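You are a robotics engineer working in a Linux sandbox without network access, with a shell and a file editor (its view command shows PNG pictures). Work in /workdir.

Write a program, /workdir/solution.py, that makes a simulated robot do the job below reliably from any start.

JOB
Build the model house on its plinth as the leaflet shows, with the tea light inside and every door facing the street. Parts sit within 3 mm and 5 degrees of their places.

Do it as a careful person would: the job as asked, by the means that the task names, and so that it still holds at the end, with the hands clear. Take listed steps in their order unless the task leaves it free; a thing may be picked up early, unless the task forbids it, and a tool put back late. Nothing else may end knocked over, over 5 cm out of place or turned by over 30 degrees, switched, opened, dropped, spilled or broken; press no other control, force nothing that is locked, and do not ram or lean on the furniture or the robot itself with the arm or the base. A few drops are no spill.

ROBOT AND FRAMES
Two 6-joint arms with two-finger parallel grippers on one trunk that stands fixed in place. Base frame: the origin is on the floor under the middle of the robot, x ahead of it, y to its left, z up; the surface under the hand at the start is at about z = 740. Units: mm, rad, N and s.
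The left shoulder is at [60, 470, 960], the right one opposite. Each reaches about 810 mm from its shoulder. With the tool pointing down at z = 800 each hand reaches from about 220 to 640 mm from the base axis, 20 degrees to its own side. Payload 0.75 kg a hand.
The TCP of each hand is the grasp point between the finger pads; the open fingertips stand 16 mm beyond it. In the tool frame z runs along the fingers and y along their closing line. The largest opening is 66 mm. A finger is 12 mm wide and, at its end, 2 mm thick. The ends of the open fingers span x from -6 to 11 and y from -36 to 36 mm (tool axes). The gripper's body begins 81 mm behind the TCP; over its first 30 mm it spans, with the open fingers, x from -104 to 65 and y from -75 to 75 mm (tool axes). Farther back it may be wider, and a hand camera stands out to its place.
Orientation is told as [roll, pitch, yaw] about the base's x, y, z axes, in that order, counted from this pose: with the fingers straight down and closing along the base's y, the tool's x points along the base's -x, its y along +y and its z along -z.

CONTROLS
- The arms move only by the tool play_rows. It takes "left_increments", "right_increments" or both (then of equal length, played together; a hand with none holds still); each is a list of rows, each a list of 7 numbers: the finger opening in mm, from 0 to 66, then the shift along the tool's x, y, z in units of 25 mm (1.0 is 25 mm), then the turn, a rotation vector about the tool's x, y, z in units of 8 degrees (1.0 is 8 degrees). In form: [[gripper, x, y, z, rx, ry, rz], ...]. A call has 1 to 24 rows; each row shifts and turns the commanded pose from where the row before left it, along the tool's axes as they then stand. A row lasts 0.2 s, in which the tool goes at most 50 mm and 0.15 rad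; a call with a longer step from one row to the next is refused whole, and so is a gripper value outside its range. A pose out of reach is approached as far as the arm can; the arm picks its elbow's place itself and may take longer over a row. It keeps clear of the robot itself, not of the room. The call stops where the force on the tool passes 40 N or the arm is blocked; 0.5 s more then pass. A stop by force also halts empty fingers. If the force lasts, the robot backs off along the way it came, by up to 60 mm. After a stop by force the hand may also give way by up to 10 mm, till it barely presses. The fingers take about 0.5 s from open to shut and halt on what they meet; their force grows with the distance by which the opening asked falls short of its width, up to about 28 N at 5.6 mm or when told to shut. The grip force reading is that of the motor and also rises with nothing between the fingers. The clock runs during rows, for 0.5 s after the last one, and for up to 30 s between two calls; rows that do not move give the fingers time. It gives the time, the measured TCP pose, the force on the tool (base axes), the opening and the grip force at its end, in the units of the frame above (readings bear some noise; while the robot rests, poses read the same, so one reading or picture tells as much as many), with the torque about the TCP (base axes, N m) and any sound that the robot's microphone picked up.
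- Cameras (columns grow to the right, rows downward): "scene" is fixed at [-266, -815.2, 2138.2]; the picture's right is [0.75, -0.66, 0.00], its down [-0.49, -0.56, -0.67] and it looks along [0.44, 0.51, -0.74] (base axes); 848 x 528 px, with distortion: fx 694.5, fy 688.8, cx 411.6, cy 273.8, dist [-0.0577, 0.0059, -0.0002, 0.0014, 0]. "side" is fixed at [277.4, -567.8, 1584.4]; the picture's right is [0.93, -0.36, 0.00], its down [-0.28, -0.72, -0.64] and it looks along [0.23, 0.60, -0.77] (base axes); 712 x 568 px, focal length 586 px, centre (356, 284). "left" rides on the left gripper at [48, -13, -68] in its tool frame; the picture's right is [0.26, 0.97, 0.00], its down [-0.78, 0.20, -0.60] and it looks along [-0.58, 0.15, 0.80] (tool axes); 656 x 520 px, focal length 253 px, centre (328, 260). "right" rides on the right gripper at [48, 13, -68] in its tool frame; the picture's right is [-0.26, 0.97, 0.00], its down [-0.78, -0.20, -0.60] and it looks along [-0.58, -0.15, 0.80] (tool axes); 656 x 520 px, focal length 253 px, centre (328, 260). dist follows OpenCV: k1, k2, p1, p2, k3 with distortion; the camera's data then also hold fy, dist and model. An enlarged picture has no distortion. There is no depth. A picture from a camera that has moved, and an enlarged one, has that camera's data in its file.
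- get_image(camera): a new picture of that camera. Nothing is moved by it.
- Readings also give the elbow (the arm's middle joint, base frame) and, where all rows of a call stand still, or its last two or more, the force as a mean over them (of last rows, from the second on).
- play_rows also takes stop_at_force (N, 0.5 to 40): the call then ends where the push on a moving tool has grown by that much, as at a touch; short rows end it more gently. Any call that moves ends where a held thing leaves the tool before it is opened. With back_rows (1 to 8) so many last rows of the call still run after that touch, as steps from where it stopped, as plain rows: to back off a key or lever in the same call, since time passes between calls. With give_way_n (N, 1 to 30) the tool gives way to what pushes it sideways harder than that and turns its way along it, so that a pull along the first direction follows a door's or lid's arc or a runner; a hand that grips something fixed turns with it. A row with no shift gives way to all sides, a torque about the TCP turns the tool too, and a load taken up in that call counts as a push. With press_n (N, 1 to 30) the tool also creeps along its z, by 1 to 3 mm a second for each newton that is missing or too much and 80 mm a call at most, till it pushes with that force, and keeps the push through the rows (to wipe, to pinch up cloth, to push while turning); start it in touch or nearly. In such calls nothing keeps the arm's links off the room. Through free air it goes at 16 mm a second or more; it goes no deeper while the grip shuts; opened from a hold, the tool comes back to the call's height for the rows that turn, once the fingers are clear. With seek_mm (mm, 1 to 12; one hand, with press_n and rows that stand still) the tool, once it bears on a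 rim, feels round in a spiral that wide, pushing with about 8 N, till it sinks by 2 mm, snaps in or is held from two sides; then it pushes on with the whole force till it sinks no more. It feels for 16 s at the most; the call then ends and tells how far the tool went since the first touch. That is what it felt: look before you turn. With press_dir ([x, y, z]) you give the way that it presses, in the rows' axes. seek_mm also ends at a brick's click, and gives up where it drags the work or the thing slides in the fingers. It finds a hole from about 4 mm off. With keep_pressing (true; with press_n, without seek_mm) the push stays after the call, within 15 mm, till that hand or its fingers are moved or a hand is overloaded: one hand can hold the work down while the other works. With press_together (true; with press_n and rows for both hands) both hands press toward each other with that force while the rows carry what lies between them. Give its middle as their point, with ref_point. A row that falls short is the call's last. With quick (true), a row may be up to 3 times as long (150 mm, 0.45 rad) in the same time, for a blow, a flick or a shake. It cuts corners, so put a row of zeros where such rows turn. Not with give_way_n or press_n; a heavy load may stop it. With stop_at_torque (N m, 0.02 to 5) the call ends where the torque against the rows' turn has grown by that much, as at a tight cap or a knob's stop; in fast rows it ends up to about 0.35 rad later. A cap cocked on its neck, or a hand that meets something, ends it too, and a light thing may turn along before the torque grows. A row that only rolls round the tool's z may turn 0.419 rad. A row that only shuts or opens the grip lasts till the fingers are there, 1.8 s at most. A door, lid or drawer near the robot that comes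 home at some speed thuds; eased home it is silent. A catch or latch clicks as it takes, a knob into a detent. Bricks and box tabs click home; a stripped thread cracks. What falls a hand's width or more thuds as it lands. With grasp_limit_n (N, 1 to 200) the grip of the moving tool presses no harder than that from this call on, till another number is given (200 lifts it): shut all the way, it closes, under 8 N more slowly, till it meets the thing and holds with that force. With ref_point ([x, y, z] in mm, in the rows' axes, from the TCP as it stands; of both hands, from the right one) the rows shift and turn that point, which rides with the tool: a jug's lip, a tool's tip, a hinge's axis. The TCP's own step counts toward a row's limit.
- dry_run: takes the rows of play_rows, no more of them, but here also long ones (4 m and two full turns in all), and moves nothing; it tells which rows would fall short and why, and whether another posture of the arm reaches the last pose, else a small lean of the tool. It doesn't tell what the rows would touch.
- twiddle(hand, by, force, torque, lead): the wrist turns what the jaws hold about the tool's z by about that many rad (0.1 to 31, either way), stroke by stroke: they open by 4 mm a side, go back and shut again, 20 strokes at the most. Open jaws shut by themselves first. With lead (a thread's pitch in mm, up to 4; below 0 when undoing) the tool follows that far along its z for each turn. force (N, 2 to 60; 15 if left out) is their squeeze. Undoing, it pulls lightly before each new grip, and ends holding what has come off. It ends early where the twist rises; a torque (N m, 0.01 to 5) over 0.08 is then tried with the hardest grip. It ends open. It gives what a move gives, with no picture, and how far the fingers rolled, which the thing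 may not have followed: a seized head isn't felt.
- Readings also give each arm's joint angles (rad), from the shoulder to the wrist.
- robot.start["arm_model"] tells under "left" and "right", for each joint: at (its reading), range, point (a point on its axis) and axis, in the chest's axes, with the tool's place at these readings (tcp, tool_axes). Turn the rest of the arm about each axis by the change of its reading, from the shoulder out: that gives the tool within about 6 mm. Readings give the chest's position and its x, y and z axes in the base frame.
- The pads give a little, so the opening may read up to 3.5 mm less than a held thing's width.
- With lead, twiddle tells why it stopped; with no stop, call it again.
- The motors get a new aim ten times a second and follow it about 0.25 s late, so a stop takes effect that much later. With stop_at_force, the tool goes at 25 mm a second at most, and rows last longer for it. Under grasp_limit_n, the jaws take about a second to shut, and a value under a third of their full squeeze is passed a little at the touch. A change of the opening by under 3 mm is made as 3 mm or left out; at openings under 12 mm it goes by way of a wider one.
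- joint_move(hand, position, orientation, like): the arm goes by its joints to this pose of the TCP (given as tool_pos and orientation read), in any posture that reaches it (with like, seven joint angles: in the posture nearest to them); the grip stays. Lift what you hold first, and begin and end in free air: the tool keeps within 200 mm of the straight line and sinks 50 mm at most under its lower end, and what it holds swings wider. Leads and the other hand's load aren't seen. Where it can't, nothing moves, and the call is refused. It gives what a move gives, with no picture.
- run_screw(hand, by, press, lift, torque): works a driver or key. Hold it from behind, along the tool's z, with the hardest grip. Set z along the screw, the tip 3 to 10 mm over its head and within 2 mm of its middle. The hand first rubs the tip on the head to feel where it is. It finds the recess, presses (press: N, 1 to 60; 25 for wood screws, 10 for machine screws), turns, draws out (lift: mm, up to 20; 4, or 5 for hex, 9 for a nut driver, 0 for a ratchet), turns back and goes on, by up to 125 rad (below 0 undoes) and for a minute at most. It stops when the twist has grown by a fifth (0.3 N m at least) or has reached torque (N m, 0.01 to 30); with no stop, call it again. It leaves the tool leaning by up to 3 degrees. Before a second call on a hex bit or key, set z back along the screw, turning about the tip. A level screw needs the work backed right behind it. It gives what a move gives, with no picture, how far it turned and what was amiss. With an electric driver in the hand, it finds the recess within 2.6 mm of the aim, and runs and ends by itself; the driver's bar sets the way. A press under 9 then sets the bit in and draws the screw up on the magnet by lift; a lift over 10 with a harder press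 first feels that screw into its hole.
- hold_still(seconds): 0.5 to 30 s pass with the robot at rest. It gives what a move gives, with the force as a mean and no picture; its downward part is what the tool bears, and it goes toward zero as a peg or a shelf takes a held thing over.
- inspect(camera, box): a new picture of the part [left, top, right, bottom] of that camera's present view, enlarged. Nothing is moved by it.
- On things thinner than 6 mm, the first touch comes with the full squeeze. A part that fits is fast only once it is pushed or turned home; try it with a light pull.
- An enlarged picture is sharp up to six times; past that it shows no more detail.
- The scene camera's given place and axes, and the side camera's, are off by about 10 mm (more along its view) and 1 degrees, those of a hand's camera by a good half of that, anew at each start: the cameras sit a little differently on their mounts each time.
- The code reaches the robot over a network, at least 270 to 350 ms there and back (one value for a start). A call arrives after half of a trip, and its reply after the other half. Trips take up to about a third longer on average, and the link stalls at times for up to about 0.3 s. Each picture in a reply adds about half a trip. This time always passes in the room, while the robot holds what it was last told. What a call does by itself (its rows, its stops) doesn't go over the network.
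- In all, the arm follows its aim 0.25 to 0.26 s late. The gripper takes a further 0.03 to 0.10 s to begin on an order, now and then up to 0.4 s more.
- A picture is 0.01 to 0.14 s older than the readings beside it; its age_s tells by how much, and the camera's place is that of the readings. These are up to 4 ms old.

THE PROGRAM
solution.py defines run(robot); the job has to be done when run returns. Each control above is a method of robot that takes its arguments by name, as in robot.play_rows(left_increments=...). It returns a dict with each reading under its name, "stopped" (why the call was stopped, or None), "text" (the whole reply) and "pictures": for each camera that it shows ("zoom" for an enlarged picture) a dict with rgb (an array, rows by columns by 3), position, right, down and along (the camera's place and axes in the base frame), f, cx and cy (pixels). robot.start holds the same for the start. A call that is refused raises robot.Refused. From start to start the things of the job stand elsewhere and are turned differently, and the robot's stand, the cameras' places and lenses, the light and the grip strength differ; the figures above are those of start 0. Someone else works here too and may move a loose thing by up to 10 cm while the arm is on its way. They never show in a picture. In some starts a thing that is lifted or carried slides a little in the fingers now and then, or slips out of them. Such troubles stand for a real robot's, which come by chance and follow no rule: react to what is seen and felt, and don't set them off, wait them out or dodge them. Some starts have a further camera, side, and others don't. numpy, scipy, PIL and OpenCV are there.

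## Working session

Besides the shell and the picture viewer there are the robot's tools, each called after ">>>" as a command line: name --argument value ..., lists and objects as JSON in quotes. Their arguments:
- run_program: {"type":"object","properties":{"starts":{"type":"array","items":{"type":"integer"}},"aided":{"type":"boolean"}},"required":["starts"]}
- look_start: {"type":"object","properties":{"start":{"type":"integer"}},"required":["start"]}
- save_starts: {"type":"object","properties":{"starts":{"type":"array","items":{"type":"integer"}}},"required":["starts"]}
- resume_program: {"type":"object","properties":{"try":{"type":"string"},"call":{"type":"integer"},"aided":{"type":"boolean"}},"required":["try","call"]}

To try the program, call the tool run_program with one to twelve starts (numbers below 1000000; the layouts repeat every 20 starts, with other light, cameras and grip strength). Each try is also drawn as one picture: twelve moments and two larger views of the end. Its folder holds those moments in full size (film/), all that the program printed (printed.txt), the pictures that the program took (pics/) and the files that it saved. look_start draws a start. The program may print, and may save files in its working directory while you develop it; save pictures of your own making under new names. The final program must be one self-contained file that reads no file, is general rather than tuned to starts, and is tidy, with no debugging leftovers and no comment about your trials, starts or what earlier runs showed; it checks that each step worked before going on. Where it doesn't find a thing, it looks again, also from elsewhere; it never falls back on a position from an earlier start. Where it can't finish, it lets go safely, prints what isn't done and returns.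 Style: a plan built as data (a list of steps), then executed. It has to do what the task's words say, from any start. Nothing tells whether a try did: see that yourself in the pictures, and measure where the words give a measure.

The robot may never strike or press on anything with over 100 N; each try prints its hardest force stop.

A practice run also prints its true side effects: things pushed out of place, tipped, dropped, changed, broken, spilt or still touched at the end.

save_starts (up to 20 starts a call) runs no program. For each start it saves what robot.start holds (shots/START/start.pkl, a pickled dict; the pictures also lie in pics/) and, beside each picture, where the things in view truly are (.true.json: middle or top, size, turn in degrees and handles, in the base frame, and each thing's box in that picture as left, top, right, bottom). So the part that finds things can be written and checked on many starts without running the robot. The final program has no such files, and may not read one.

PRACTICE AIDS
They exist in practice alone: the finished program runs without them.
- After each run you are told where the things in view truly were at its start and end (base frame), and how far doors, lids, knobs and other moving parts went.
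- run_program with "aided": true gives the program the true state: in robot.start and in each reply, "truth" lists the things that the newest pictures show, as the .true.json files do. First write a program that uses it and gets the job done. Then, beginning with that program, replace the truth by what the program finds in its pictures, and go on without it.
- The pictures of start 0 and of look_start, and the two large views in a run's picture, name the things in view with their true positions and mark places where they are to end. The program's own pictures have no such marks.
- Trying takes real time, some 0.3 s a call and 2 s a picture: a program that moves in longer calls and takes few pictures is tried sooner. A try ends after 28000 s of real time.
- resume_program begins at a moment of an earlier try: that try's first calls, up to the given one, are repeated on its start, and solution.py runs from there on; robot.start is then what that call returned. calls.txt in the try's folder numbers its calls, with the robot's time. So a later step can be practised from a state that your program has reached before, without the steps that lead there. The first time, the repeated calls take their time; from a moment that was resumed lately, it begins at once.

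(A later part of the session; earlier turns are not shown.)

```bash
cd /workdir && cat src/d_kin.py src/e_parts.py src/e_search.py
```

```text
# ----------------------------------------------------------------------------------------------
# The arm's geometry, as read and as it truly is
# ----------------------------------------------------------------------------------------------

UPPER_ARM, ELBOW_SET, FOREARM, HAND = 300.0, 60.0, 300.0, 199.75
FINGERS_DOWN = np.diag([-1.0, 1.0, -1.0])
LEAST = np.array([-2.0, -1.2, 0.72, -2.4, 0.25, -2.95])
MOST = np.array([2.0, 1.215, 2.8, 2.4, 2.1, 2.95])
FAULT_SPREAD = np.concatenate([[0.03, 0.03, 0.03, 0.05, 0.04, 0.04], spread((50, 50, 6), (0.5, 0.5, 10)),
                               spread(5, 0.7)])


def forward(joints):
    """The tool's pose from the shoulder."""
    q1, q2, q3, q4, q5, q6 = joints
    elbow = turn(2, q1) @ turn(1, q2) @ shift(ELBOW_SET, 0, UPPER_ARM)
    wrist = elbow @ turn(1, q3) @ shift(z=FOREARM) @ turn(2, q4)
    return wrist @ turn(1, q5) @ turn(2, q6) @ shift(z=HAND)


def backward(poses):
    """The joint angles, elbow up, for one or many poses from the shoulder."""
    axes = poses[..., :3, :3]
    x, y, z = np.moveaxis(poses[..., :3, 3] - HAND * axes[..., 2], -1, 0)
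    upper = np.hypot(UPPER_ARM, ELBOW_SET)
    bend = np.arccos(np.clip((x * x + y * y + z * z - upper ** 2 - FOREARM ** 2) / (2 * upper * FOREARM), -1, 1))
    slope = np.arctan2(np.hypot(x, y), z) - np.arctan2(FOREARM * np.sin(bend), upper + FOREARM * np.cos(bend))
    q1, lean = np.arctan2(y, x), np.arctan2(ELBOW_SET, UPPER_ARM)
    outward = np.cos(q1)[..., None] * axes[..., 0, :] + np.sin(q1)[..., None] * axes[..., 1, :]
    across = np.cos(q1)[..., None] * axes[..., 1, :] - np.sin(q1)[..., None] * axes[..., 0, :]
    cosine, sine = np.cos(slope + bend)[..., None], np.sin(slope + bend)[..., None]
    below, along = cosine * outward - sine * axes[..., 2, :], sine * outward + cosine * axes[..., 2, :]
    return np.stack([q1, slope - lean, bend + lean, np.arctan2(across[..., 2], below[..., 2]),
                     np.arccos(np.clip(along[..., 2], -1, 1)), np.arctan2(along[..., 1], -along[..., 0])], -1)


def workable(joints, margin=0.0):
    return ((joints > LEAST + margin) & (joints < MOST - margin)).all(-1)


def tool_reading(reply, hand):
    axes = Rotation.from_euler("xyz", reply[hand + "_orientation"]).as_matrix() @ FINGERS_DOWN
    return frame(reply[hand + "_tool_pos"], axes)


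def camera_reading(picture):
    left, _, right = np.linalg.svd(np.column_stack([picture["right"], picture["down"], picture["along"]]))
    return frame(picture["position"], left @ right)


class Linkage:
    """Relates an arm's readings to where its camera and fingers truly are.

    The faults (joint zeros, the shoulder's seat, the camera's mount) are learnt from sightings of the plinth.
    """

    def __init__(self, start, hand):
        self.shoulder = shift(*np.add(start["chest position"], start["arm_model"][hand]["point"][1]))
        self.mount = inv(tool_reading(start, hand)) @ camera_reading(start["pictures"][hand])
        self.sightings = []
        self.adopt(np.zeros(18))

    def adopt(self, faults):
        self.faults = faults
        self.true_shoulder = nudged(self.shoulder, faults[6:12])
        self.true_mount = nudged(self.mount, faults[12:])

    def joints_read(self, pose):
        return backward(inv(self.shoulder) @ pose)

    def tool(self, joints):
        return self.true_shoulder @ forward(joints + self.faults[:6])

    def camera(self, joints):
        return self.tool(joints) @ self.true_mount

    def joints_for(self, tools):
        """The readings at which the tool truly has these poses."""
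        return backward(inv(self.true_shoulder) @ tools) - self.faults[:6]

    def sensitivity(self, joints):
        """How the camera's pose depends on the faults."""
        faults, here, columns = self.faults, self.camera(joints), []
        for step in np.diag(FAULT_SPREAD * 1e-3):
            self.adopt(faults + step)
            columns.append(gap(self.camera(joints), here))
        self.adopt(faults)
        return np.column_stack(columns) / (FAULT_SPREAD * 1e-3)

    def learn(self, joints, camera, covariance):
        """Takes in that the camera was seen to have this pose at these readings."""
        weight = np.linalg.inv(covariance + np.diag(spread(0.25, 0.04) ** 2))
        self.sightings.append((joints, camera, weight))
        for _ in range(3):
            hessian, gradient = np.diag(FAULT_SPREAD ** -2), -self.faults / FAULT_SPREAD ** 2
            for joints, camera, weight in self.sightings:
                miss, slopes = gap(camera, self.camera(joints)), self.sensitivity(joints)
                trust = 1 / (1 + miss @ weight @ miss / 25) if len(self.sightings) > 4 else 1
                hessian += trust * slopes.T @ weight @ slopes
                gradient += trust * slopes.T @ weight @ miss
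            self.adopt(self.faults + np.linalg.solve(hessian, gradient))
# ----------------------------------------------------------------------------------------------
# The kit. A part's frame has x toward the back of the house, y to the left, and z up from its base.
# ----------------------------------------------------------------------------------------------

Pinch = namedtuple("Pinch", "point axis width cost")


def block(x0, x1, y0, y1, z0, z1, rounding=0.0):
    """A solid box whose upright edges may be rounded."""
    return [(x0 + x1) / 2, (y0 + y1) / 2, (z0 + z1) / 2, (x1 - x0) / 2, (y1 - y0) / 2, (z1 - z0) / 2, rounding]


def slab(depth, width, z0, z1, x=0.0, y=0.0):
    return block(x - depth / 2, x + depth / 2, y - width / 2, y + width / 2, z0, z1)


def rod(radius, z0, z1):
    return block(-radius, radius, -radius, radius, z0, z1, radius)


def rim(depth, width, wall, z0, z1):
    return ([slab(wall, width, z0, z1, x=side * (depth - wall) / 2) for side in (-1, 1)]
            + [slab(depth, wall, z0, z1, y=side * (width - wall) / 2) for side in (-1, 1)])


class Kind:
    """A sort of thing: its look, the room it takes, where it can be pinched and how it can lie.

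    turns is its symmetry about z; ups are its own directions that can point up when it is at rest.
    """

    def __init__(self, shape, solids, pinches=(), turns=1, ups=(Z,), looks_round=False):
        self.shape, self.solids = shape.finish(), np.array(solids, float)
        self.pinches, self.turns, self.ups, self.looks_round = pinches, turns, ups, looks_round
        self.low = (self.solids[:, :3] - self.solids[:, 3:6]).min(0)
        self.high = (self.solids[:, :3] + self.solids[:, 3:6]).max(0)
        self.vividness = EVIDENCE.max(1)[self.shape.spot_materials].mean()


def spigot(shape, depth, z0, z1, x=0.0):
    """A chamfered wooden tongue from z0 to z1, which may point up or down."""
    knee = z1 - 1.5 * np.sign(z1 - z0)
    rings = [ring + [x, 0, 0] for ring in (centred(depth, 42.2, z0), centred(depth, 42.2, knee),
                                           centred(depth - 2.9, 39.3, z1))]
    return shape.loft(rings, "wood", top="wood") if z1 > z0 else shape.loft(rings[::-1], "wood", bottom="wood")


def footed(depth, width, height):
    """The rings of a box with a chamfered foot."""
    return [centred(depth - 2.7, width - 2.7, 0), centred(depth, width, 1.35), centred(depth, width, height)]


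def plinth_kind():
    shape = Shape(4.0).loft([centred(150, 130, -PLINTH_HEIGHT), centred(150, 130, 0)], "brown", outlined=False)
    shape.face(oblong(-75, -63, -65, 65, 0), "grey").face(oblong(-63, 75, -65, 65, 0), "paving")
    for i in range(9):
        shape.stroke([-63, 13 * i - 52, 0], [75, 13 * i - 52, 0], "paving")
        shape.stroke([15 * i - 60, -65, 0], [15 * i - 60, 65, 0], "paving")
    shape.face(centred(8.3, 8.3, 0.06) + LAMP_HOLE, "dark")
    shape.loft([centred(36.2, 42.2, 0) + HOUSE_SITE, centred(36.2, 42.2, 4.8) + HOUSE_SITE], "wood", top="wood")
    shape.face(circle(15.6, 4.86, 24) + HOUSE_SITE, "paving")
    pads = HOUSE_SITE[0] - 27.1, HOUSE_SITE[0] + 27.1
    for x in pads:
        spigot(shape, 18, 0, 8, x)
    return Kind(shape, [slab(150, 130, -PLINTH_HEIGHT, 0), slab(72.2, 42.2, 0, 4.8, HOUSE_SITE[0]),
                        *(slab(18, 42.2, 0, 8, x) for x in pads)])


def surround_kind():
    """The bounds of the work area around the plinth: leaflet and shelf behind it, other things beside it."""
    shape = Shape(40.0).loft([oblong(190, 400, -600, 600, -PLINTH_HEIGHT), oblong(330, 400, -600, 600, 300)], "white")
    solids = [block(188 + 25 * i, 450, -600, 600, -PLINTH_HEIGHT, 30 + 60 * i) for i in range(7)]
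    solids.append(block(170, 450, -600, 600, 400, 600))
    return Kind(shape, solids + [slab(400, 200, -PLINTH_HEIGHT, 75, 50, y) for y in (-545, 545)])


def room_kind(depth, width, z0, z1):
    """Room to be kept out of."""
    return Kind(Shape(200.0).loft([centred(depth, width, z) for z in (z0, z1)], "dark"), [slab(depth, width, z0, z1)])


def board_kind():
    return Kind(Shape(8.0).loft([centred(210, 260, 0), centred(210, 260, BOARD_HEIGHT)], "wood", top="wood"),
                [slab(210, 260, 0, BOARD_HEIGHT)], turns=2)


def storey_kind(colour, prints):
    shape = Shape().loft([centred(80, 50, 0), centred(80, 50, 46), centred(73, 43, 46), centred(73, 43, 0),
                          centred(80, 50, 0)], colour)
    for y0, y1, z0, z1, material in prints:
        shape.print_on_end(-40.1, y0, y1, z0, z1, material)
    shape.print_on_end(40.1, -5.2, 5.2, 24.8, 35, "cream")
    pinches = [Pinch((x, 0, z), Y, 50, abs(x) / 12 + abs(z - 28) / 20) for x in (-24, -12, 0, 12, 24) for z in (14, 30)]
    pinches += [Pinch((x, y, z), X, 3.5, 7) for x in (-38.25, 38.25) for y in (-12, 0, 12) for z in (7, 39)]
    pinches += [Pinch((x, y, z), Y, 3.5, 6 + abs(x) / 12) for x in (-20, 0, 20) for y in (-23.25, 23.25)
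                for z in (9, 37)]
    pinches += [Pinch((x, 0, 23), Z, 46, 4) for x in (-37, 37)]
    pinches += [Pinch((0, y, 23), Z, 46, 2) for y in (-22, 22)]
    return Kind(shape, rim(80, 50, 3.5, 0, 46), pinches, ups=(Z, -Z, Y, -Y, X, -X))


def floor_kind():
    shape = Shape().loft([oblong(-66, 42, -27, 27, z) for z in (6, 11)], "white", top="white", bottom="white")
    spigot(spigot(shape, 72.2, 11, 19), 72.2, 6, 0)
    rails = (-65.8, -63.9, -26.8, 26.8), (-63.9, -41.5, -26.8, -24.9), (-63.9, -41.5, 24.9, 26.8)
    for rail in rails:
        shape.loft([oblong(*rail, 20.7), oblong(*rail, 22.5)], "dark", top="dark")
    bars = [(-64.85, y) for y in np.linspace(-25.85, 25.85, 11)]
    for x, y in bars + [(x, y) for x in np.linspace(-59.3, -42.5, 4) for y in (-25.85, 25.85)]:
        shape.loft([centred(1.7, 1.7, z) + [x, y, 0] for z in (11, 20.7)], "dark", outlined=False)
    pinches = [Pinch((x, 0, 10), Y, 54, abs(x + 6) / 12) for x in (-30, -18, -6, 6, 18, 30)]
    pinches += [Pinch((-64.85, y, 19), X, 2, 25) for y in (-12, 0, 12)]
    solids = [block(-66, 42, -27, 27, 6, 11), slab(72.2, 42.2, 0, 19), *(block(*rail, 11, 22.5) for rail in rails)]
    return Kind(shape, solids, pinches, ups=(Z, -Z))


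def roof_kind():
    shape = Shape().loft([centred(84, 54, z) for z in (6, 11, 19)], ["white", "grey"], bottom="white")
    spigot(shape, 72.2, 6, 0)
    for x in -BAY, BAY:
        bay = [centred(37.5, 48, z) + [x, 0, 0] for z in (19, 11)]
        shape.loft([centred(42, 54, 19) + [np.sign(x) * 21, 0, 0], *bay], "grey", top="white")
    pinches = [Pinch((x, 0, 11.5), Y, 54, abs(x) / 12) for x in (-24, -12, 0, 12, 24)]
    pinches += [Pinch((x, 0, 17.5), X, 3, 8) for x in (-40.5, 0, 40.5)]
    solids = [slab(72.2, 42.2, 0, 6), slab(84, 54, 6, 11), slab(3, 54, 11, 19), *rim(84, 54, 3, 11, 19)]
    return Kind(shape, solids, pinches, turns=2, ups=(Z, -Z, X, Y))


def hut_kind():
    shape = Shape().loft(footed(36.8, 46.8, 29.8), "white", bottom="white")
    shape.loft([centred(39.2, 48.2, 29.8), centred(39.2, 48.2, 30.3), centred(2, 48.2, 42.8)], "red", "red", "red")
    shape.print_on_end(-18.5, -9.6, 9.6, 1.8, 26.5, "green").print_on_end(-18.6, -6.3, 6.3, 15.9, 23.6, "cream")
    pinches = [Pinch((x, 0, 21), Y, 47, abs(x) / 8) for x in (-8, 0, 8)]
    pinches += [Pinch((0, y, 21), X, 38, 2 + abs(y) / 8) for y in (-10, 0, 10)]
    solids = [slab(36.7, 46.8, 0, 30), slab(36.7, 46.8, 30, 34), slab(22, 46.8, 34, 39), slab(10, 46.8, 39, 43)]
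    return Kind(shape, solids, pinches, ups=(Z, Y, -Y, X, -X))


def tank_kind():
    shape = Shape().loft(footed(36.5, 46.8, 14), "blue", top="blue", bottom="blue")
    drum = shift(z=26.1) @ turn(0, np.pi / 2)
    shape.loft([apply(drum, circle(r, z)) for r, z in ((3, -24), (14, -20), (14, 20), (3, 24))],
               "steel", top="steel", bottom="steel")
    shape.loft([circle(5, 39, 10), circle(5, 42.2, 10)], "blue", top="blue")
    pinches = [Pinch((x, 0, z), Y, 47, abs(x) / 8 + cost) for x in (-6, 0, 6) for z, cost in ((10, 0), (16, 1))]
    pinches += [Pinch((0, y, 8), X, 37, 2 + abs(y) / 8) for y in (-10, 0, 10)]
    solids = [slab(36.7, 46.8, 0, 14), slab(28, 46.8, 14, 36), slab(18, 44, 36, 42)]
    return Kind(shape, solids, pinches, turns=2, ups=(Z, Y, X))


def trough_kind():
    shape = Shape().loft(footed(21.4, 46.4, 22), "clay", top="clay", bottom="clay")
    ring = np.sign(circle(1, 0, 16)) * np.abs(circle(1, 0, 16)) ** 0.6
    shape.loft([ring * [9.3 - inset, 21.7 - inset, 0] + [0, 0, z]
                for inset, z in ((0, 22), (0.2, 27.3), (2.2, 29.8), (5.7, 31.5))], "leaf", top="leaf")
    pinches = [Pinch((x, 0, z), Y, 46.4, abs(x) / 8 + cost) for x in (-3, 0, 3) for z, cost in ((12, 0), (20, 0.5))]
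    pinches += [Pinch((0, y, 14), X, 21.4, 1 + abs(y) / 8) for y in (-10, 0, 10)]
    return Kind(shape, [slab(21.4, 46.4, 0, 22), slab(19, 44, 22, 31)], pinches, turns=2, ups=(Z, X, Y, -Z))


def around(z, width, cost):
    """Pinches from all sides on something round."""
    return [Pinch((0, 0, z), turn(2, angle)[:3, 1], width, cost) for angle in np.arange(12) * 15 * DEG]


def tea_light_kind():
    shape = Shape().loft([circle(15, 0.5, 24), circle(15, 19.8, 24)], "white", top="white", bottom="white")
    shape.loft([circle(r, z, 10) for r, z in ((2, 19.8), (4.4, 25.2), (0.7, 36))], "flame", top="flame")
    return Kind(shape, [rod(15, 0, 19.8), rod(4.4, 19.8, 36)], around(13.5, 30, 0), 24, (Z, X), looks_round=True)


def lamp_kind():
    profile = ((7.8, 14), (7.8, 18), (5.7, 20), (5.4, 44.5), (3.4, 47.5), (3.1, 99.5), (5, 99.5), (8.5, 113.5),
               (10.4, 113.5), (1, 121))
    shape = Shape().loft([circle(r, z, 12) for r, z in profile], ["dark"] * 6 + ["cream", "dark", "dark"], "dark")
    shape.loft([centred(7.4, 7.4, 0), centred(7.4, 7.4, 14)], "dark", bottom="dark")
    solids = [rod(4, 0, 14), rod(7.8, 14, 19), rod(5.5, 19, 46), rod(3.3, 46, 100), rod(10, 100, 121)]
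    return Kind(shape, solids, around(36, 11, 0) + around(62, 6.6, 2), 4, (Z, X), looks_round=True)


def holder_kind():
    return Kind(Shape().loft([centred(27.5, 27.5, 0), centred(27.5, 27.5, HOLDER_HEIGHT)], "wood", top="wood"),
                [slab(27.5, 27.5, 0, HOLDER_HEIGHT)], turns=4)


TABLE_HEIGHT, PLINTH_HEIGHT, BOARD_HEIGHT, HOLDER_HEIGHT = 740.0, 26.0, 8.0, 15.5
HOUSE_SITE, LAMP_HOLE, BAY = np.array([22.2, 0, 0]), np.array([-50.0, -48, 0]), 20.25
SHOP_FRONT = (-22.1, 22.1, 33.8, 42.5, "red"), (-20.2, 20.2, 20.7, 33.8, "grey"), (-20.2, 20.2, 0, 20.7, "cream")
FLAT_FRONT = ((-19.2, 19.2, 36.8, 39.9, "white"), (-17.6, -8.1, 0, 36.7, "green"), (-8.1, 8.1, 0, 36.7, "cream"),
              (8.1, 17.6, 0, 36.7, "green"))
KINDS = {
    "plinth": plinth_kind(), "board": board_kind(), "holder": holder_kind(), "surround": surround_kind(),
    "unexplored": room_kind(400, 1000, 0, 135), "clutter": room_kind(480, 1000, 0, 55),
    "stand": room_kind(290, 1300, -250, -120),
    "shop storey": storey_kind("yellow", SHOP_FRONT), "teal storey": storey_kind("teal", FLAT_FRONT),
    "pink storey": storey_kind("pink", FLAT_FRONT), "tea light": tea_light_kind(), "floor": floor_kind(),
    "trough": trough_kind(), "roof": roof_kind(), "hut": hut_kind(), "tank": tank_kind(), "lamp": lamp_kind(),
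}


class Thing(Body):
    def __init__(self, name, pose):
        self.name, self.kind = name, KINDS[name]
        self.examined, self.failed_grasps = False, []
        self.colour = self.edges = self.merit = 0.0
        super().__init__(self.kind.shape, pose)

    @property
    def middle(self):
        return apply(self.pose, self.shape.middle)

    @property
    def corners(self):
        return apply(self.pose, self.shape.corners)

    @property
    def quality(self):
        """How well it matches the pictures that it was found in, from about 0 to 1."""
        return 0.3 * self.colour + 0.7 * self.edges
# ----------------------------------------------------------------------------------------------
# Finding a thing in pictures: a search by colour, then a fit to the edges
# ----------------------------------------------------------------------------------------------

CONVINCING = 0.56
QUARTER_TURNS = [frame(np.zeros(3), axes) for axes in Rotation.create_group("O").as_matrix()]


def lying(kind, up):
    """The pose that rests a thing at height zero, its middle over the origin, with this direction of it up."""
    axis = np.cross(up, Z) if abs(up[2]) < 0.99 else X
    tipped = nudged(np.eye(4), [0, 0, 0, *unit(axis) * np.arccos(up[2])]) @ shift(*-kind.shape.middle)
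    return shift(z=-apply(tipped, kind.shape.corners)[:, 2].min()) @ tipped


def twins(kind):
    """The turns after which a thing is the same as before."""
    return [turn(2, 2 * np.pi * i / kind.turns) for i in range(kind.turns)]


def nearest_twin(kind, pose, other):
    """Of the poses that are the same for this kind, the one nearest to the other. A round thing takes any turn."""
    if kind.looks_round:
        return pose @ turn(2, heading(inv(pose) @ other))
    return min((pose @ twin for twin in twins(kind)), key=lambda twin: apart(twin, other)[1])


def displacement(kind, pose, other):
    """How far the farthest corner has to go from one pose to the other, symmetry allowed for."""
    moved = apply(nearest_twin(kind, pose, other), kind.shape.corners) - apply(other, kind.shape.corners)
    return np.linalg.norm(moved, axis=1).max()


def jostled(poses, middle, doubt, count):
    """For each pose, itself and random poses around it, turned about the thing's middle."""
    steps = RANDOM.normal(size=(len(poses), count, 6)) * doubt * RANDOM.uniform(0.2, 1.3, (len(poses), count, 1))
    steps[:, 0] = 0
    moved = np.repeat(poses[:, None], count, 1)
    turns = Rotation.from_rotvec(steps[..., 3:].reshape(-1, 3)).as_matrix().reshape(len(poses), count, 3, 3)
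    moved[..., :3, :3] = turns @ moved[..., :3, :3]
    moved[..., :3, 3] += steps[..., :3] + (poses[:, None, :3, :3] - moved[..., :3, :3]) @ middle
    return moved


class Search:
    """Looks for one kind of thing in some views. Known things may hide it; what the claimed ones cover is not it."""

    def __init__(self, name, views, known=(), claimed=()):
        self.name, self.kind, self.shape = name, KINDS[name], KINDS[name].shape
        self.views, self.known = views, known
        self.codes = [view.codes_beside(claimed) for view in views]

    def colour(self, poses, count, masks=None):
        """For each pose, the evidence summed over the area that shows, and that area (mm2 at 300 mm).

        Masks tell exactly which spots each view sees; without them that is estimated.
        """
        shape, sums = self.shape, np.zeros((2, len(poses)))
        spots, normals = shape.spots[:count].T.astype(np.float32), shape.spot_normals[:count].T.astype(np.float32)
        for (index, view), first in itertools.product(enumerate(self.views), range(0, len(poses), 2000)):
            local = (inv(view.pose) @ poses[first:first + 2000]).astype(np.float32)
            eyes = unit(-np.einsum("nji,nj->ni", local[:, :3, :3], local[:, :3, 3]) - shape.middle)
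            x, y, z = np.moveaxis(local[:, :3, :3] @ spots + local[:, :3, 3:], 1, 0)
            scale = np.float32(view.f) / np.maximum(z, 1)
            columns = np.clip(x * scale + float(view.centre[0] + 0.5), 0, view.size[0] - 1).astype(int)
            rows = np.clip(y * scale + float(view.centre[1] + 0.5), 0, view.size[1] - 1).astype(int)
            seen = self.codes[index][rows, columns]
            areas = np.maximum(eyes.astype(np.float32) @ normals, 0) * (seen != UNSEEN) * (scale * 300 / view.f) ** 2
            areas *= masks[index] if masks else shape.exposure[(eyes @ DIRECTIONS.T).argmax(1), :count]
            evidence = EVIDENCE[shape.spot_materials[:count], seen]
            sums[:, first:first + 2000] += (areas * evidence).sum(1), areas.sum(1)
        return sums * shape.area / count

    def share_alike(self, places, offsets, codes):
        """For each place, the share of the points around it that show one of the thing's own colours."""
        own = set(self.shape.spot_materials)
        alike = EVIDENCE[list(own - {MATERIALS.index("wood")} or own)].max(0) > 0.8
        pixels = [np.clip(view.project(places[:, None] + offsets)[0] + 0.5, 0, view.size - 1).astype(int)
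                  for view in self.views]
        return np.mean([alike[seen[at[..., 1], at[..., 0]]] for seen, at in zip(codes, pixels)], (0, 2))

    def distinct(self, poses, scores, count, spacing, crowd=6):
        """The best poses that differ by the spacing, with no more than a crowd in any one place."""
        poses, chosen = poses[np.argsort(-scores)], []
        middles, corners = poses[:, :3] @ [*self.shape.middle, 1], self.shape.corners[::len(self.shape.corners) // 16 + 1]
        placed = corners @ poses[:, :3, :3].transpose(0, 2, 1) + poses[:, None, :3, 3]
        free, neighbours = np.ones(len(poses), bool), np.zeros(len(poses))
        while free.any() and len(chosen) < count:
            index = free.argmax()
            chosen.append(poses[index])
            neighbours += np.linalg.norm(middles - middles[index], axis=1) < self.shape.radius
            free &= neighbours < crowd
            for twin in twins(self.kind):
                near = np.flatnonzero(free & (np.abs(middles - middles[index]).max(1) < spacing))
                free[near] = np.abs(placed[near] - apply(poses[index] @ twin, corners)).max((1, 2)) > spacing
        return np.array(chosen)

    def at_rest(self, low, high, level):
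        """The likeliest poses in which the thing rests within the box from low to high, at level(places)."""
        pitch = np.clip(np.sort(self.shape.high - self.shape.low)[1] / 7, 4, 14)
        places = np.array([[x, y, 0] for x in np.arange(low[0], high[0], pitch)
                           for y in np.arange(low[1], high[1], pitch)])
        places[:, 2] = level(places)
        radius = self.shape.radius
        inner = np.concatenate([circle(size * radius, 15, 12) for size in (0.1, 0.25, 0.4, 0.55)])
        within = self.share_alike(places, inner, self.codes)
        places = places[within > 0.2 * np.sort(within)[-20:][0]]
        alone = (1 - self.share_alike(places, circle(1.25 * radius, 15), [view.codes for view in self.views])) ** 2
        stances = [turn(2, yaw * DEG) @ lying(self.kind, up) for up in self.kind.ups
                   for yaw in range(0, 360 // self.kind.turns if abs(up[2]) > 0.5 else 360, 20)]
        poses, alone = np.tile(stances, (len(places), 1, 1)), np.repeat(alone, len(stances))
        poses[:, :3, 3] += np.repeat(places, len(stances), 0)
        kept = np.argsort(-alone * self.colour(poses, 64)[0])[:4000]
        return self.distinct(poses[kept], alone[kept] * self.colour(poses[kept], 300)[0], 20, 0.4 * radius, 5)

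    def lowest(self, poses):
        return (poses[..., 2, :3] @ self.shape.corners.T).min(-1) + poses[..., 2, 3]

    def climb(self, poses, doubt, leeway, rounds):
        """Improves each pose by trial, while its lowest corner rises or sinks by the leeway at most."""
        start = self.lowest(poses)[:, None]
        for share in np.geomspace(1, 0.15, rounds):
            tried = jostled(poses, self.shape.middle, doubt * share, 36)
            rise = self.lowest(tried) - start
            tried[..., 2, 3] += np.clip(rise, -leeway, leeway) - rise
            scores = self.colour(tried.reshape(-1, 4, 4), 450)[0].reshape(len(poses), -1)
            poses, scores = tried[np.arange(len(poses)), scores.argmax(1)], scores.max(1)
        return poses, scores

    def fitted(self, pose, doubt=spread(4, 6), reach=2.5):
        """The thing, fitted to the edges from this pose on and rated. Standing upright is a little likelier."""
        thing = Thing(self.name, pose).believe(doubt)
        outlines = fit(self.views, [thing], self.known, reach, finest=0.25)
        for view in self.views:
            view.pose = view.expected
        spots = apply(thing.pose, self.shape.spots[:1500])
        masks = [view.sees(spots, [thing, *self.known]) for view in self.views]
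        evidence, shown = self.colour(thing.pose[None], len(spots), masks)[:, 0]
        support = np.concatenate([np.zeros(4), *(outline.support for outline in outlines)])
        thing.colour, thing.edges = evidence / max(shown, 200) / self.kind.vividness, support.mean()
        thing.merit = evidence + 6 * self.shape.spacing * (support - 0.45).sum() + 0.07 * shown * thing.pose[2, 2]
        return thing.believe(None)

    def best(self, poses, doubt, leeway):
        """The best thing that comes of these rough poses, if any is at all like it."""
        if not len(poses):
            return None
        poses = self.distinct(*self.climb(poses, doubt, leeway, 14), 7, 5, 2)
        evidence, shown = self.colour(poses, 900)
        things = [self.fitted(pose) for pose in poses[evidence > 0.35 * self.kind.vividness * shown]]
        thing = max(things, key=lambda thing: thing.merit * thing.edges, default=None)
        return self.right_way_round(thing) if thing and thing.quality > 0.45 else None

    def near(self, pose, doubt):
        """The thing at about this pose, else within the doubt of it, else None."""
        thing = self.fitted(pose, doubt / 3, 3.5)
        if thing.quality < CONVINCING + 0.12:
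            poses = jostled(pose[None], self.shape.middle, doubt, 1500)[0]
            poses = self.distinct(poses, self.colour(poses, 300)[0], 8, 4, 8)
            poses = self.distinct(*self.climb(poses, doubt / 3, 20, 12), 4, 2, 4)
            thing = self.likeliest(thing, poses, 1.1)
        return thing if thing.quality > CONVINCING else None

    def likeliest(self, thing, poses, loyalty):
        """The thing, unless one fitted from these poses is better by the factor loyalty."""
        rival = max(map(self.fitted, poses), key=lambda rival: rival.merit * rival.edges)
        return rival if rival.merit * rival.edges > loyalty * thing.merit * thing.edges else thing

    def right_way_round(self, thing, loyalty=1.0):
        """The thing, or a better one among the poses that take up about the same room."""
        middle, size = shift(*self.shape.middle), self.shape.high - self.shape.low
        poses = [thing.pose @ middle @ quarter @ inv(middle) for quarter in QUARTER_TURNS
                 if np.abs(np.abs(quarter[:3, :3]) @ size / size - 1).max() < 0.3]
        return self.likeliest(thing, self.distinct(*self.climb(np.array(poses), spread(2.5, 4), 5, 7), 7, 4, 7), loyalty)
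```

```bash
cd /workdir && cat src/f_room.py src/g_arm.py src/h_site.py
```

```text
# ----------------------------------------------------------------------------------------------
# The gripper's outline, and the room around it
# ----------------------------------------------------------------------------------------------

WIDEST = 66.0
EITHER_CAMERA = (48, 13, -68), (48, -13, -68)
PAD = np.array([3.3, 0.0, 13.0])
FINGER = (oblong(-19, 21, 7, 25, -72), oblong(-25.5, 27.5, 5.5, 24, -44), oblong(-16.5, 19, 4, 19.5, -23.3),
          oblong(-1.6, 8.2, 0, 1.7, 16.7))


def finger_shape(rings, margin=0.0):
    grown = [ring + margin * np.array([[-1, -1, 0], [1, -1, 0], [1, 1, 0], [-1, 1, 0]]) for ring in rings]
    grown[-1] = grown[-1] + margin * Z
    return Shape(2.0).loft(grown, "dark", top="dark").finish()


def finger_seats(opening):
    """Where the two fingers sit in the tool's frame; the second is mirrored."""
    return shift(y=opening / 2), shift(y=-opening / 2) @ np.diag([1.0, -1, 1, 1])


def skin(rings, spacing):
    """Points all over a row of rings."""
    def between(a, b):
        return np.linspace(a, b, int(np.linalg.norm(b - a, axis=-1).max() / spacing) + 2)
    layers = np.concatenate([between(low, high) for low, high in zip(rings, rings[1:])])
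    return np.concatenate([between(ring[i - 1], ring[i])[1:] for ring in layers for i in range(len(ring))])


FINGER_SCREEN = finger_shape(FINGER, 1.2)
FINGER_POINTS = np.concatenate([skin(FINGER[:3], 12), skin(FINGER[2:], 3.5)])
PALM_POINTS = np.concatenate([
    skin([oblong(-18, 24, -75, 75, z) for z in (-96, -71)], 14),
    skin([oblong(-38, 12, -20, 20, z) for z in (-130, -84)], 16),
    skin([oblong(-82, -50, -29, 29, -136), oblong(-106, -52, -29, 29, -115), oblong(-104, -96, -29, 29, -94)], 14),
    skin([circle(40, -235, 10), circle(40, -132, 10)], 22)])
CAMERA_POINTS = skin([oblong(-7, 7, -10, 10, -23), oblong(-11, 11, -11, 11, -12), oblong(-5, 5, -9, 9, -1)], 10)


def gripper_cloud(opening, cameras):
    """Points on the gripper in the tool's frame, and the extra room that each asks for."""
    points = np.concatenate([*(apply(seat, FINGER_POINTS) for seat in finger_seats(opening)), PALM_POINTS,
                             *(CAMERA_POINTS + camera + [7.5, 0, 2] for camera in cameras)])
    return points, np.interp(points[:, 2], [-140, -70, -20], [9, 5, 0])


def distance_to(solids, points):
    beyond = np.abs(points[:, None] - solids[:, :3]) - solids[:, 3:6]
    flat = beyond[..., :2] + solids[:, 6:]
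    side = np.hypot(*np.maximum(flat, 0).transpose(2, 0, 1)) + np.minimum(flat.max(-1), 0) - solids[:, 6]
    height = beyond[..., 2]
    return (np.hypot(np.maximum(side, 0), np.maximum(height, 0)) + np.minimum(np.maximum(side, height), 0)).min(1)


def clearance(cloud, tools, things, enough=25.0, table=True):
    """The least room between the cloud, at any of the tool poses, and the table or the things."""
    points = np.concatenate([apply(tool, cloud[0]) for tool in tools])
    extra = np.tile(cloud[1], len(tools))
    room = min(enough, (points[:, 2] - extra).min() - TABLE_HEIGHT) if table else enough
    for thing in things:
        local = apply(inv(thing.pose), points)
        near = np.maximum(thing.kind.low - local, local - thing.kind.high).max(1) - extra < room
        if near.any():
            room = min(room, (distance_to(thing.kind.solids, local[near]) - extra[near]).min())
    return room
# ----------------------------------------------------------------------------------------------
# Moving an arm and taking pictures with it
# ----------------------------------------------------------------------------------------------

SHOULDER_LIFT = np.array([0.0, -1, 0, 0, 0, 0])
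JOINT_PLAY = np.array([0.0045, 0, 0.006, 0, 0, 0])
PLAY_PER_REACH = np.array([0, 2.25e-5, 0, 0, 0, 0])
LEAST_STEP = np.array([0.0005, 0.002, 0.0025, 0, 0, 0])
AHEAD = np.array([550.0, 0.0, TABLE_HEIGHT])
CLEAR_SIGHT = turn(0, 0.36)
Load = namedtuple("Load", "thing grip width")
BRISK, CAREFUL, GENTLE = 44.0, 14.0, 6.0


class Mishap(Exception):
    """A step did not go as planned."""


class Arm:
    def __init__(self, robot, hand):
        self.robot, self.hand = robot, hand
        self.side = 1 if hand == "left" else -1
        self.link = Linkage(robot.start, hand)
        self.asked, self.load, self.paving = WIDEST, None, USUAL_PAVING
        self.read(robot.start)
        self.anchor()

    def read(self, reply):
        self.joints = self.link.joints_read(tool_reading(reply, self.hand))
        self.opening = reply[self.hand + "_opening"]

    @property
    def tool(self):
        return self.link.tool(self.joints)

    @property
    def holding(self):
        return self.load is not None and max(0.6, self.load.width - 6) < self.opening < self.load.width + 5

    def anchor(self):
        """Takes it that the arm is told to be where it is. Its sag from the command has to be learnt anew."""
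        self.command, self.sag, self.sag_doubt = self.joints, np.zeros(6), 100.0

    def send(self, commands):
        """Plays one row for each set of joint angles. Gives False if the arm could not follow them all."""
        for first in range(0, len(commands), 24):
            rows = []
            for command in commands[first:first + 24]:
                step = inv(forward(self.command)) @ forward(command)
                spin = Rotation.from_matrix(step[:3, :3]).as_rotvec()
                rows.append([float(value) for value in (self.asked, *step[:3, 3] / 25, *spin / (8 * DEG))])
                self.command = command
            try:
                reply = self.robot.play_rows(**{self.hand + "_increments": rows})
            except self.robot.Refused as refusal:
                self.anchor()
                raise Mishap(f"a move of the {self.hand} arm was refused: {refusal}") from refusal
            self.read(reply)
            if reply["stopped"]:
                self.anchor()
                raise Mishap(reply["stopped"])
            if "out of reach" in reply["text"]:
                self.anchor()
                return False
        return True

    def set_fingers(self, opening):
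        self.asked = float(np.clip(opening, 0, WIDEST))
        self.send([self.command] * 2)

    def glide(self, stops, pace, touching=False):
        """Goes through the stops in joint space, leading each joint that is to turn by the play of its friction."""
        play = JOINT_PLAY + PLAY_PER_REACH * np.hypot(*forward(self.joints)[:2, 3])
        corners, start, here = [self.command], self.joints, self.joints
        for stop in stops:
            way = np.sign(stop - here) * (np.abs(stop - here) > LEAST_STEP)
            here, before = np.where(way != 0, stop, here), here
            corners += [within_reach(joints - self.sag + way * play) for joints in (before, here)]
        if self.send(paced(corners, pace)) and not touching:
            lag = self.joints - self.command
            sag = np.where(way != 0, lag + way * play, np.clip(self.sag, lag - play, lag + play))
            self.sag_doubt += 0.1 + (np.abs(self.joints - start).max() / 0.06) ** 2
            self.sag_doubt /= self.sag_doubt + 1
            self.sag = self.sag + self.sag_doubt * (sag - self.sag)
        if apart(forward(self.joints), forward(here))[0] > 30:
            raise Mishap(f"the {self.hand} arm falls short")

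    def relax(self):
        """Takes the push off whatever the hand touches."""
        self.glide([self.joints], GENTLE, touching=True)

    def slide(self, goal, pace=CAREFUL, touching=False):
        """Takes the tool straight to the goal."""
        start = self.tool
        step = gap(goal, start)
        count = int(np.linalg.norm(step[:3]) / 20) + 1
        stops = self.link.joints_for(np.array([nudged(start, step * (i + 1) / count) for i in range(count)]))
        self.glide(stops, pace, touching)

    def settle(self, goal, tolerance):
        """Brings the tool to the goal, correcting till it is within the tolerance (twice that in height)."""
        self.slide(shift(z=3) @ goal, GENTLE)
        for _ in range(4):
            self.slide(goal, GENTLE)
            if np.linalg.norm(gap(goal, self.tool)[:3] * [1, 1, 0.5]) < tolerance:
                break

    def offset(self, pose):
        """Where the held part is, counted from this pose."""
        return (self.tool @ self.load.grip - pose)[:3, 3]

    def carry_to(self, pose, height, pace=GENTLE, touching=False):
        """Takes the held part straight to this height over the pose."""
        self.slide(shift(z=height) @ pose @ inv(self.load.grip), pace, touching)

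    def line_up(self, pose, height, tolerance):
        """Brings the held part to about this height over the pose, and there into line with it."""
        self.carry_to(pose, height + 4)
        for attempt in range(5):
            self.carry_to(pose, np.clip(self.offset(pose)[2], height - 1, height + 1) if attempt else height)
            if np.hypot(*self.offset(pose)[:2]) < tolerance:
                break

    def press(self, pose, push):
        """Lowers the held part to the pose, aiming deeper by the push (mm). Gives the height that is left."""
        height = self.offset(pose)[2]
        for _ in range(7):
            self.carry_to(pose, max(-push, height - 5), touching=True)
            before, height = height, self.offset(pose)[2]
            if height < 1.2 + max(0, -push) or before - height < 0.7:
                break
        return height

    def bare_cloud(self, opening):
        return gripper_cloud(opening, [self.link.true_mount[:3, 3]])

    def cloud(self):
        """The gripper with what it holds."""
        points, extra = self.bare_cloud(self.opening)
        if self.load:
            held = apply(self.load.grip, self.load.thing.shape.points[::2])
            points, extra = np.concatenate([points, held]), np.concatenate([extra, np.zeros(len(held))])
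        return points, extra

    def route(self, goal, things):
        """The stops of a way to the goal that clears the things: as low as is safe, else as clear as can be."""
        cloud, ends, clutter = self.cloud(), (self.joints, goal), Thing("clutter", shift(*AHEAD))
        tools = [self.link.tool(joints) for joints in ends]
        wanted = min(20, *(clearance(cloud, [tool], things) - 1 for tool in tools))
        best = -np.inf, None
        for height, fold in itertools.product((0, 110, 140, 180, 220, 280, 340), (0, 0.5)):
            raised = [joints + SHOULDER_LIFT * max(0, TABLE_HEIGHT + height - tool[2, 3])
                      / np.hypot(*forward(joints)[:2, 3]) for joints, tool in zip(ends, tools)]
            middle = np.mean(raised, 0) + fold * np.array([0, -0.7, 1, 0, 0, 0])
            stops = [raised[0], middle, raised[1], goal]
            room = clearance(cloud, [self.link.tool(joints) for joints in paced([self.joints, *stops], 20)], things)
            high = clearance(cloud, [self.link.tool(joints) for joints in paced(stops[:3], 20)], [*things, clutter])
            if room >= wanted and high >= 20:
                return stops
            best = max(best, (min(room - wanted, high - 20), stops), key=lambda rated: rated[0])
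        if best[0] < -15:
            raise Mishap(f"the {self.hand} arm finds no clear way")
        return best[1]

    def travel(self, goal, things):
        self.glide(self.route(goal, things), BRISK)

    def viewpoint(self, target, sight, things):
        """Joint angles that show the target clear of the fingers, as nearly as can be from this sight.

        A sight is azimuth, dip, range and roll, as for the right arm; the left one mirrors it.
        """
        changes = sorted(itertools.product(range(-4, 5), range(-2, 3), range(-2, 3), range(-8, 10)),
                         key=lambda change: np.dot(change, change))
        cameras = [shift(*target) @ turn(2, -self.side * azimuth * DEG) @ turn(1, (90 + dip) * DEG)
                   @ shift(z=-distance) @ turn(2, (90 - self.side * roll) * DEG) @ inv(CLEAR_SIGHT)
                   for azimuth, dip, distance, roll in sight + np.array(changes) * (15, 10, 30, 20)]
        tools = np.array(cameras) @ inv(self.link.true_mount)
        joints, cloud = self.link.joints_for(tools), self.cloud()
        for index in np.flatnonzero(workable(joints, 0.15)):
            if clearance(cloud, tools[index][None], things) >= 15:
                return joints[index]
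        raise Mishap(f"the {self.hand} camera finds no viewpoint")

    def snap(self, points=None, margin=0.0):
        """A picture, enlarged as far as it still holds the points with a margin (mm) around them."""
        camera = self.robot.start["pictures"][self.hand]
        box = zoom_box(View(camera, self.link.camera(self.joints)), points, margin)
        if box:
            picture = self.robot.inspect(camera=self.hand, box=box)["pictures"]["zoom"]
        else:
            picture = self.robot.get_image(camera=self.hand)["pictures"][self.hand]
        joints = self.link.joints_read(camera_reading(picture) @ inv(self.link.mount))
        screens = [(FINGER_SCREEN, inv(self.link.true_mount) @ seat) for seat in finger_seats(self.opening)]
        view = View(picture, self.link.camera(joints), screens=screens, paving=self.paving)
        view.joints = joints
        return view


def within_reach(joints):
    return np.clip(joints, LEAST - [0, 0, 0.15, 0.1, 0.15, 0.05], MOST + [0, 0.015, 0.02, 0.1, 0.05, 0.05])


def paced(corners, pace):
    """Joint angles, one set a row, along the corners; the tool speeds up to the pace (mm a row) and slows again."""
    fine = np.concatenate([np.linspace(a, b, int(np.abs(b - a).max() / 0.05) + 2)[1:]
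                           for a, b in zip([corners[0], *corners], corners)])
    poses = np.array([forward(joints) for joints in fine])
    shifts = np.linalg.norm(np.diff(poses[:, :3, 3], axis=0), axis=1)
    spins = np.linalg.norm(np.diff(poses[:, :3, :3], axis=0), axis=(1, 2)) / np.sqrt(2)
    effort = np.concatenate([[0], np.cumsum(np.maximum(shifts, 310 * spins) / pace + 1e-9)])
    for count in itertools.count(1):
        speeds = np.minimum(np.minimum(np.arange(count) + 1, count - np.arange(count)) / 2.5, 1)
        if speeds.sum() >= effort[-1]:
            break
    marks = np.cumsum(speeds) * effort[-1] / speeds.sum()
    return np.column_stack([np.interp(marks, effort, angles) for angles in fine.T])


def zoom_box(view, points, margin):
    if points is None:
        return None
    pixels, depth = view.project(points)
    border = (margin * view.f / np.maximum(depth, 20))[:, None]
    low, high = np.clip((pixels - border).min(0), 0, view.size), np.clip((pixels + border).max(0), 0, view.size)
    share = max(0.2, *(high - low) / view.size)
    if share > 0.85:
        return None
    corner = np.clip((low + high - share * view.size) / 2, 0, (1 - share) * view.size)
    return [int(value) for value in (*corner, *(corner + share * view.size))]
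# ----------------------------------------------------------------------------------------------
# What is where on the table
# ----------------------------------------------------------------------------------------------

PLINTH_SIGHTS = (40, 60, 380, 170), (110, 55, 280, -150), (90, 40, 280, 0), (-10, 40, 280, 0), (-10, 40, 330, -150)
SURVEY_SIGHTS = (-30, 55, 400, 180), (10, 75, 400, -160), (50, 55, 400, 180)
Area = namedtuple("Area", "views low high")


class Site:
    def __init__(self, arms):
        self.arms, self.plinth = arms, None
        self.fixtures, self.parts = [], []
        self.unexplored = [Thing("unexplored", shift(*AHEAD))]

    @property
    def things(self):
        return self.fixtures + self.parts

    def obstacles(self, but=None):
        left, right = (self.arms[hand].link.true_shoulder[:3, 3] for hand in ("left", "right"))
        stand = Thing("stand", shift(*(left + right) / 2) @ turn(2, np.arctan2(right[0] - left[0], left[1] - right[1])))
        return [thing for thing in (*self.things, *self.unexplored, stand) if thing is not but]

    def search(self, part, *views):
        return Search(part.name, views, [thing for thing in self.things if thing is not part])

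    def level(self, places):
        """The height of the table, or of the board or plinth on it, at these places."""
        levels = np.full(len(places), TABLE_HEIGHT + (BOARD_HEIGHT / 2 if self.unexplored else 0))
        for thing in self.fixtures:
            if thing.name in ("board", "plinth"):
                middle, half = thing.kind.solids[0, :3], thing.kind.solids[0, 3:6]
                over = (np.abs(apply(inv(thing.pose), places) - middle)[:, :2] < half[:2]).all(1)
                levels[over] = thing.pose[2, 3] + middle[2] + half[2]
        return levels

    def look(self, arm, target, sight, points=None, margin=0.0):
        arm.travel(arm.viewpoint(target, sight, self.obstacles()), self.obstacles())
        return arm.snap(points, margin)

    def calibrate(self, arm):
        """Looks at the plinth from several sides, to find it and to learn the arm's faults."""
        pavings = []
        for sight in PLINTH_SIGHTS * 2:
            target = self.plinth.middle if self.plinth else AHEAD
            known = self.plinth and arm.link.sightings
            view = self.look(arm, target, sight, self.plinth.corners if known else None, 45)
            search = Search("plinth", [view])
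            reach = 90 if self.plinth else 140
            rough = search.at_rest(target - reach, target + reach, lambda places: TABLE_HEIGHT)
            seen = search.best(rough, spread(12, 4), 40)
            if not seen or seen.quality < CONVINCING + 0.1:
                continue
            if not self.plinth:
                level = shift(*seen.pose[:2, 3], TABLE_HEIGHT + PLINTH_HEIGHT) @ turn(2, heading(seen.pose))
                self.plinth = Thing("plinth", level)
                self.fixtures += [self.plinth, Thing("surround", level)]
            view.pose = self.plinth.pose @ inv(seen.pose) @ view.pose
            fit([view.believe(spread(10, 3))], [self.plinth], reach=0.6)
            arm.link.learn(view.joints, view.pose, view.covariance)
            pavings.append(self.paving_in(view))
            arm.paving = np.median(pavings, 0)
            if len(pavings) == len(PLINTH_SIGHTS):
                return
        if len(pavings) < 3:
            raise Mishap(f"the {arm.hand} camera does not make out the plinth")

    def paving_in(self, view):
        shape = self.plinth.shape
        spots = apply(self.plinth.pose, shape.spots[shape.spot_materials == MATERIALS.index("paving")])
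        pixels = view.project(spots[view.sees(spots, [self.plinth])])[0]
        return np.median(tints(lookup(view.rgb, pixels[None])[0]), 0)

    def survey(self, arm, middle, half):
        """Pictures of a square of the table from three sides."""
        low, high = middle - [half, half, 0], middle + [half, half, 0]
        corners = np.concatenate([oblong(low[0], high[0], low[1], high[1], middle[2] + z) for z in (0, 60)])
        return Area([self.look(arm, middle + 10 * Z, sight, corners, 20) for sight in SURVEY_SIGHTS], low, high)

    def close_views(self, arm, points, axis):
        """Two enlarged pictures of the points: one along this axis, as nearly as the arm can, and one across."""
        middle = (points.min(0) + points.max(0)) / 2
        outward = middle - arm.link.true_shoulder[:3, 3]
        azimuth, along = (-arm.side * np.arctan2(way[1], way[0]) / DEG for way in (outward, axis))
        aside = (along - azimuth + 90) % 180 - 90
        distance = 190 + np.linalg.norm(points - middle, axis=1).max()
        return [self.look(arm, middle, (azimuth + angle, dip, distance, 180), points, 22).believe(spread(0.6, 0.1))
                for angle, dip in ((aside - np.copysign(65, aside), 55), (aside, 40))]

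    def deserted(self, part, view):
        """Whether the view shows bare table or board where the part should be."""
        shape, bare = part.shape, [MATERIALS.index(name) for name in ("table", "wood")]
        spots, materials = apply(part.pose, shape.spots[:600]), shape.spot_materials[:600]
        shown = view.sees(spots, self.things) & ~np.isin(materials, [*bare, MATERIALS.index("steel")])
        columns, rows = np.rint(view.project(spots[shown])[0]).astype(int).T
        codes = view.codes[rows, columns]
        vacant = (EVIDENCE[bare][:, codes].max(0) > 0.5) & (EVIDENCE[materials[shown], codes] < 0)
        return vacant.sum() > 15 + 0.3 * len(codes)

    def offer(self, name, area):
        search = Search(name, area.views, self.things, [thing for thing in self.things if thing.name != "board"])
        rough = search.at_rest(area.low, area.high, self.level)
        return search.best(rough, spread(5, 10 if search.kind.pinches else (0.1, 0.1, 6)), 6)

    def census(self, names, areas):
        """Finds the named things in the areas, the plainest first. Gives the names of those not found."""
        missing, offers = list(names), {}
        while missing:
            for key in itertools.product(dict.fromkeys(missing), range(len(areas))):
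                if key not in offers:
                    offers[key] = self.offer(key[0], areas[key[1]])
            key = max(offers, key=lambda key: offers[key].quality if offers[key] else 0)
            found = offers[key]
            if not found or found.quality < CONVINCING:
                break
            (self.parts if found.kind.pinches else self.fixtures).append(found)
            missing.remove(found.name)
            offers = {key: offer for key, offer in offers.items() if key[0] in missing and not (
                offer and np.linalg.norm(offer.middle - found.middle) < offer.shape.radius + found.shape.radius)}
        return missing

    def note_holder(self, lamp, views):
        """Adds the block that the lamp stands in. Its square shows how the lamp's hidden peg is turned."""
        search, foot = Search("holder", views, self.things), shift(*lamp.pose[:3, 3] - 2 * Z)
        holder = max((search.fitted(foot @ turn(2, yaw * DEG), spread(0.7, (0.3, 0.3, 8)), 1.5)
                      for yaw in range(0, 90, 10)), key=lambda thing: thing.edges)
        lamp.pose = shift(*lamp.pose[:3, 3]) @ turn(2, heading(holder.pose))
        self.fixtures.append(holder)
```

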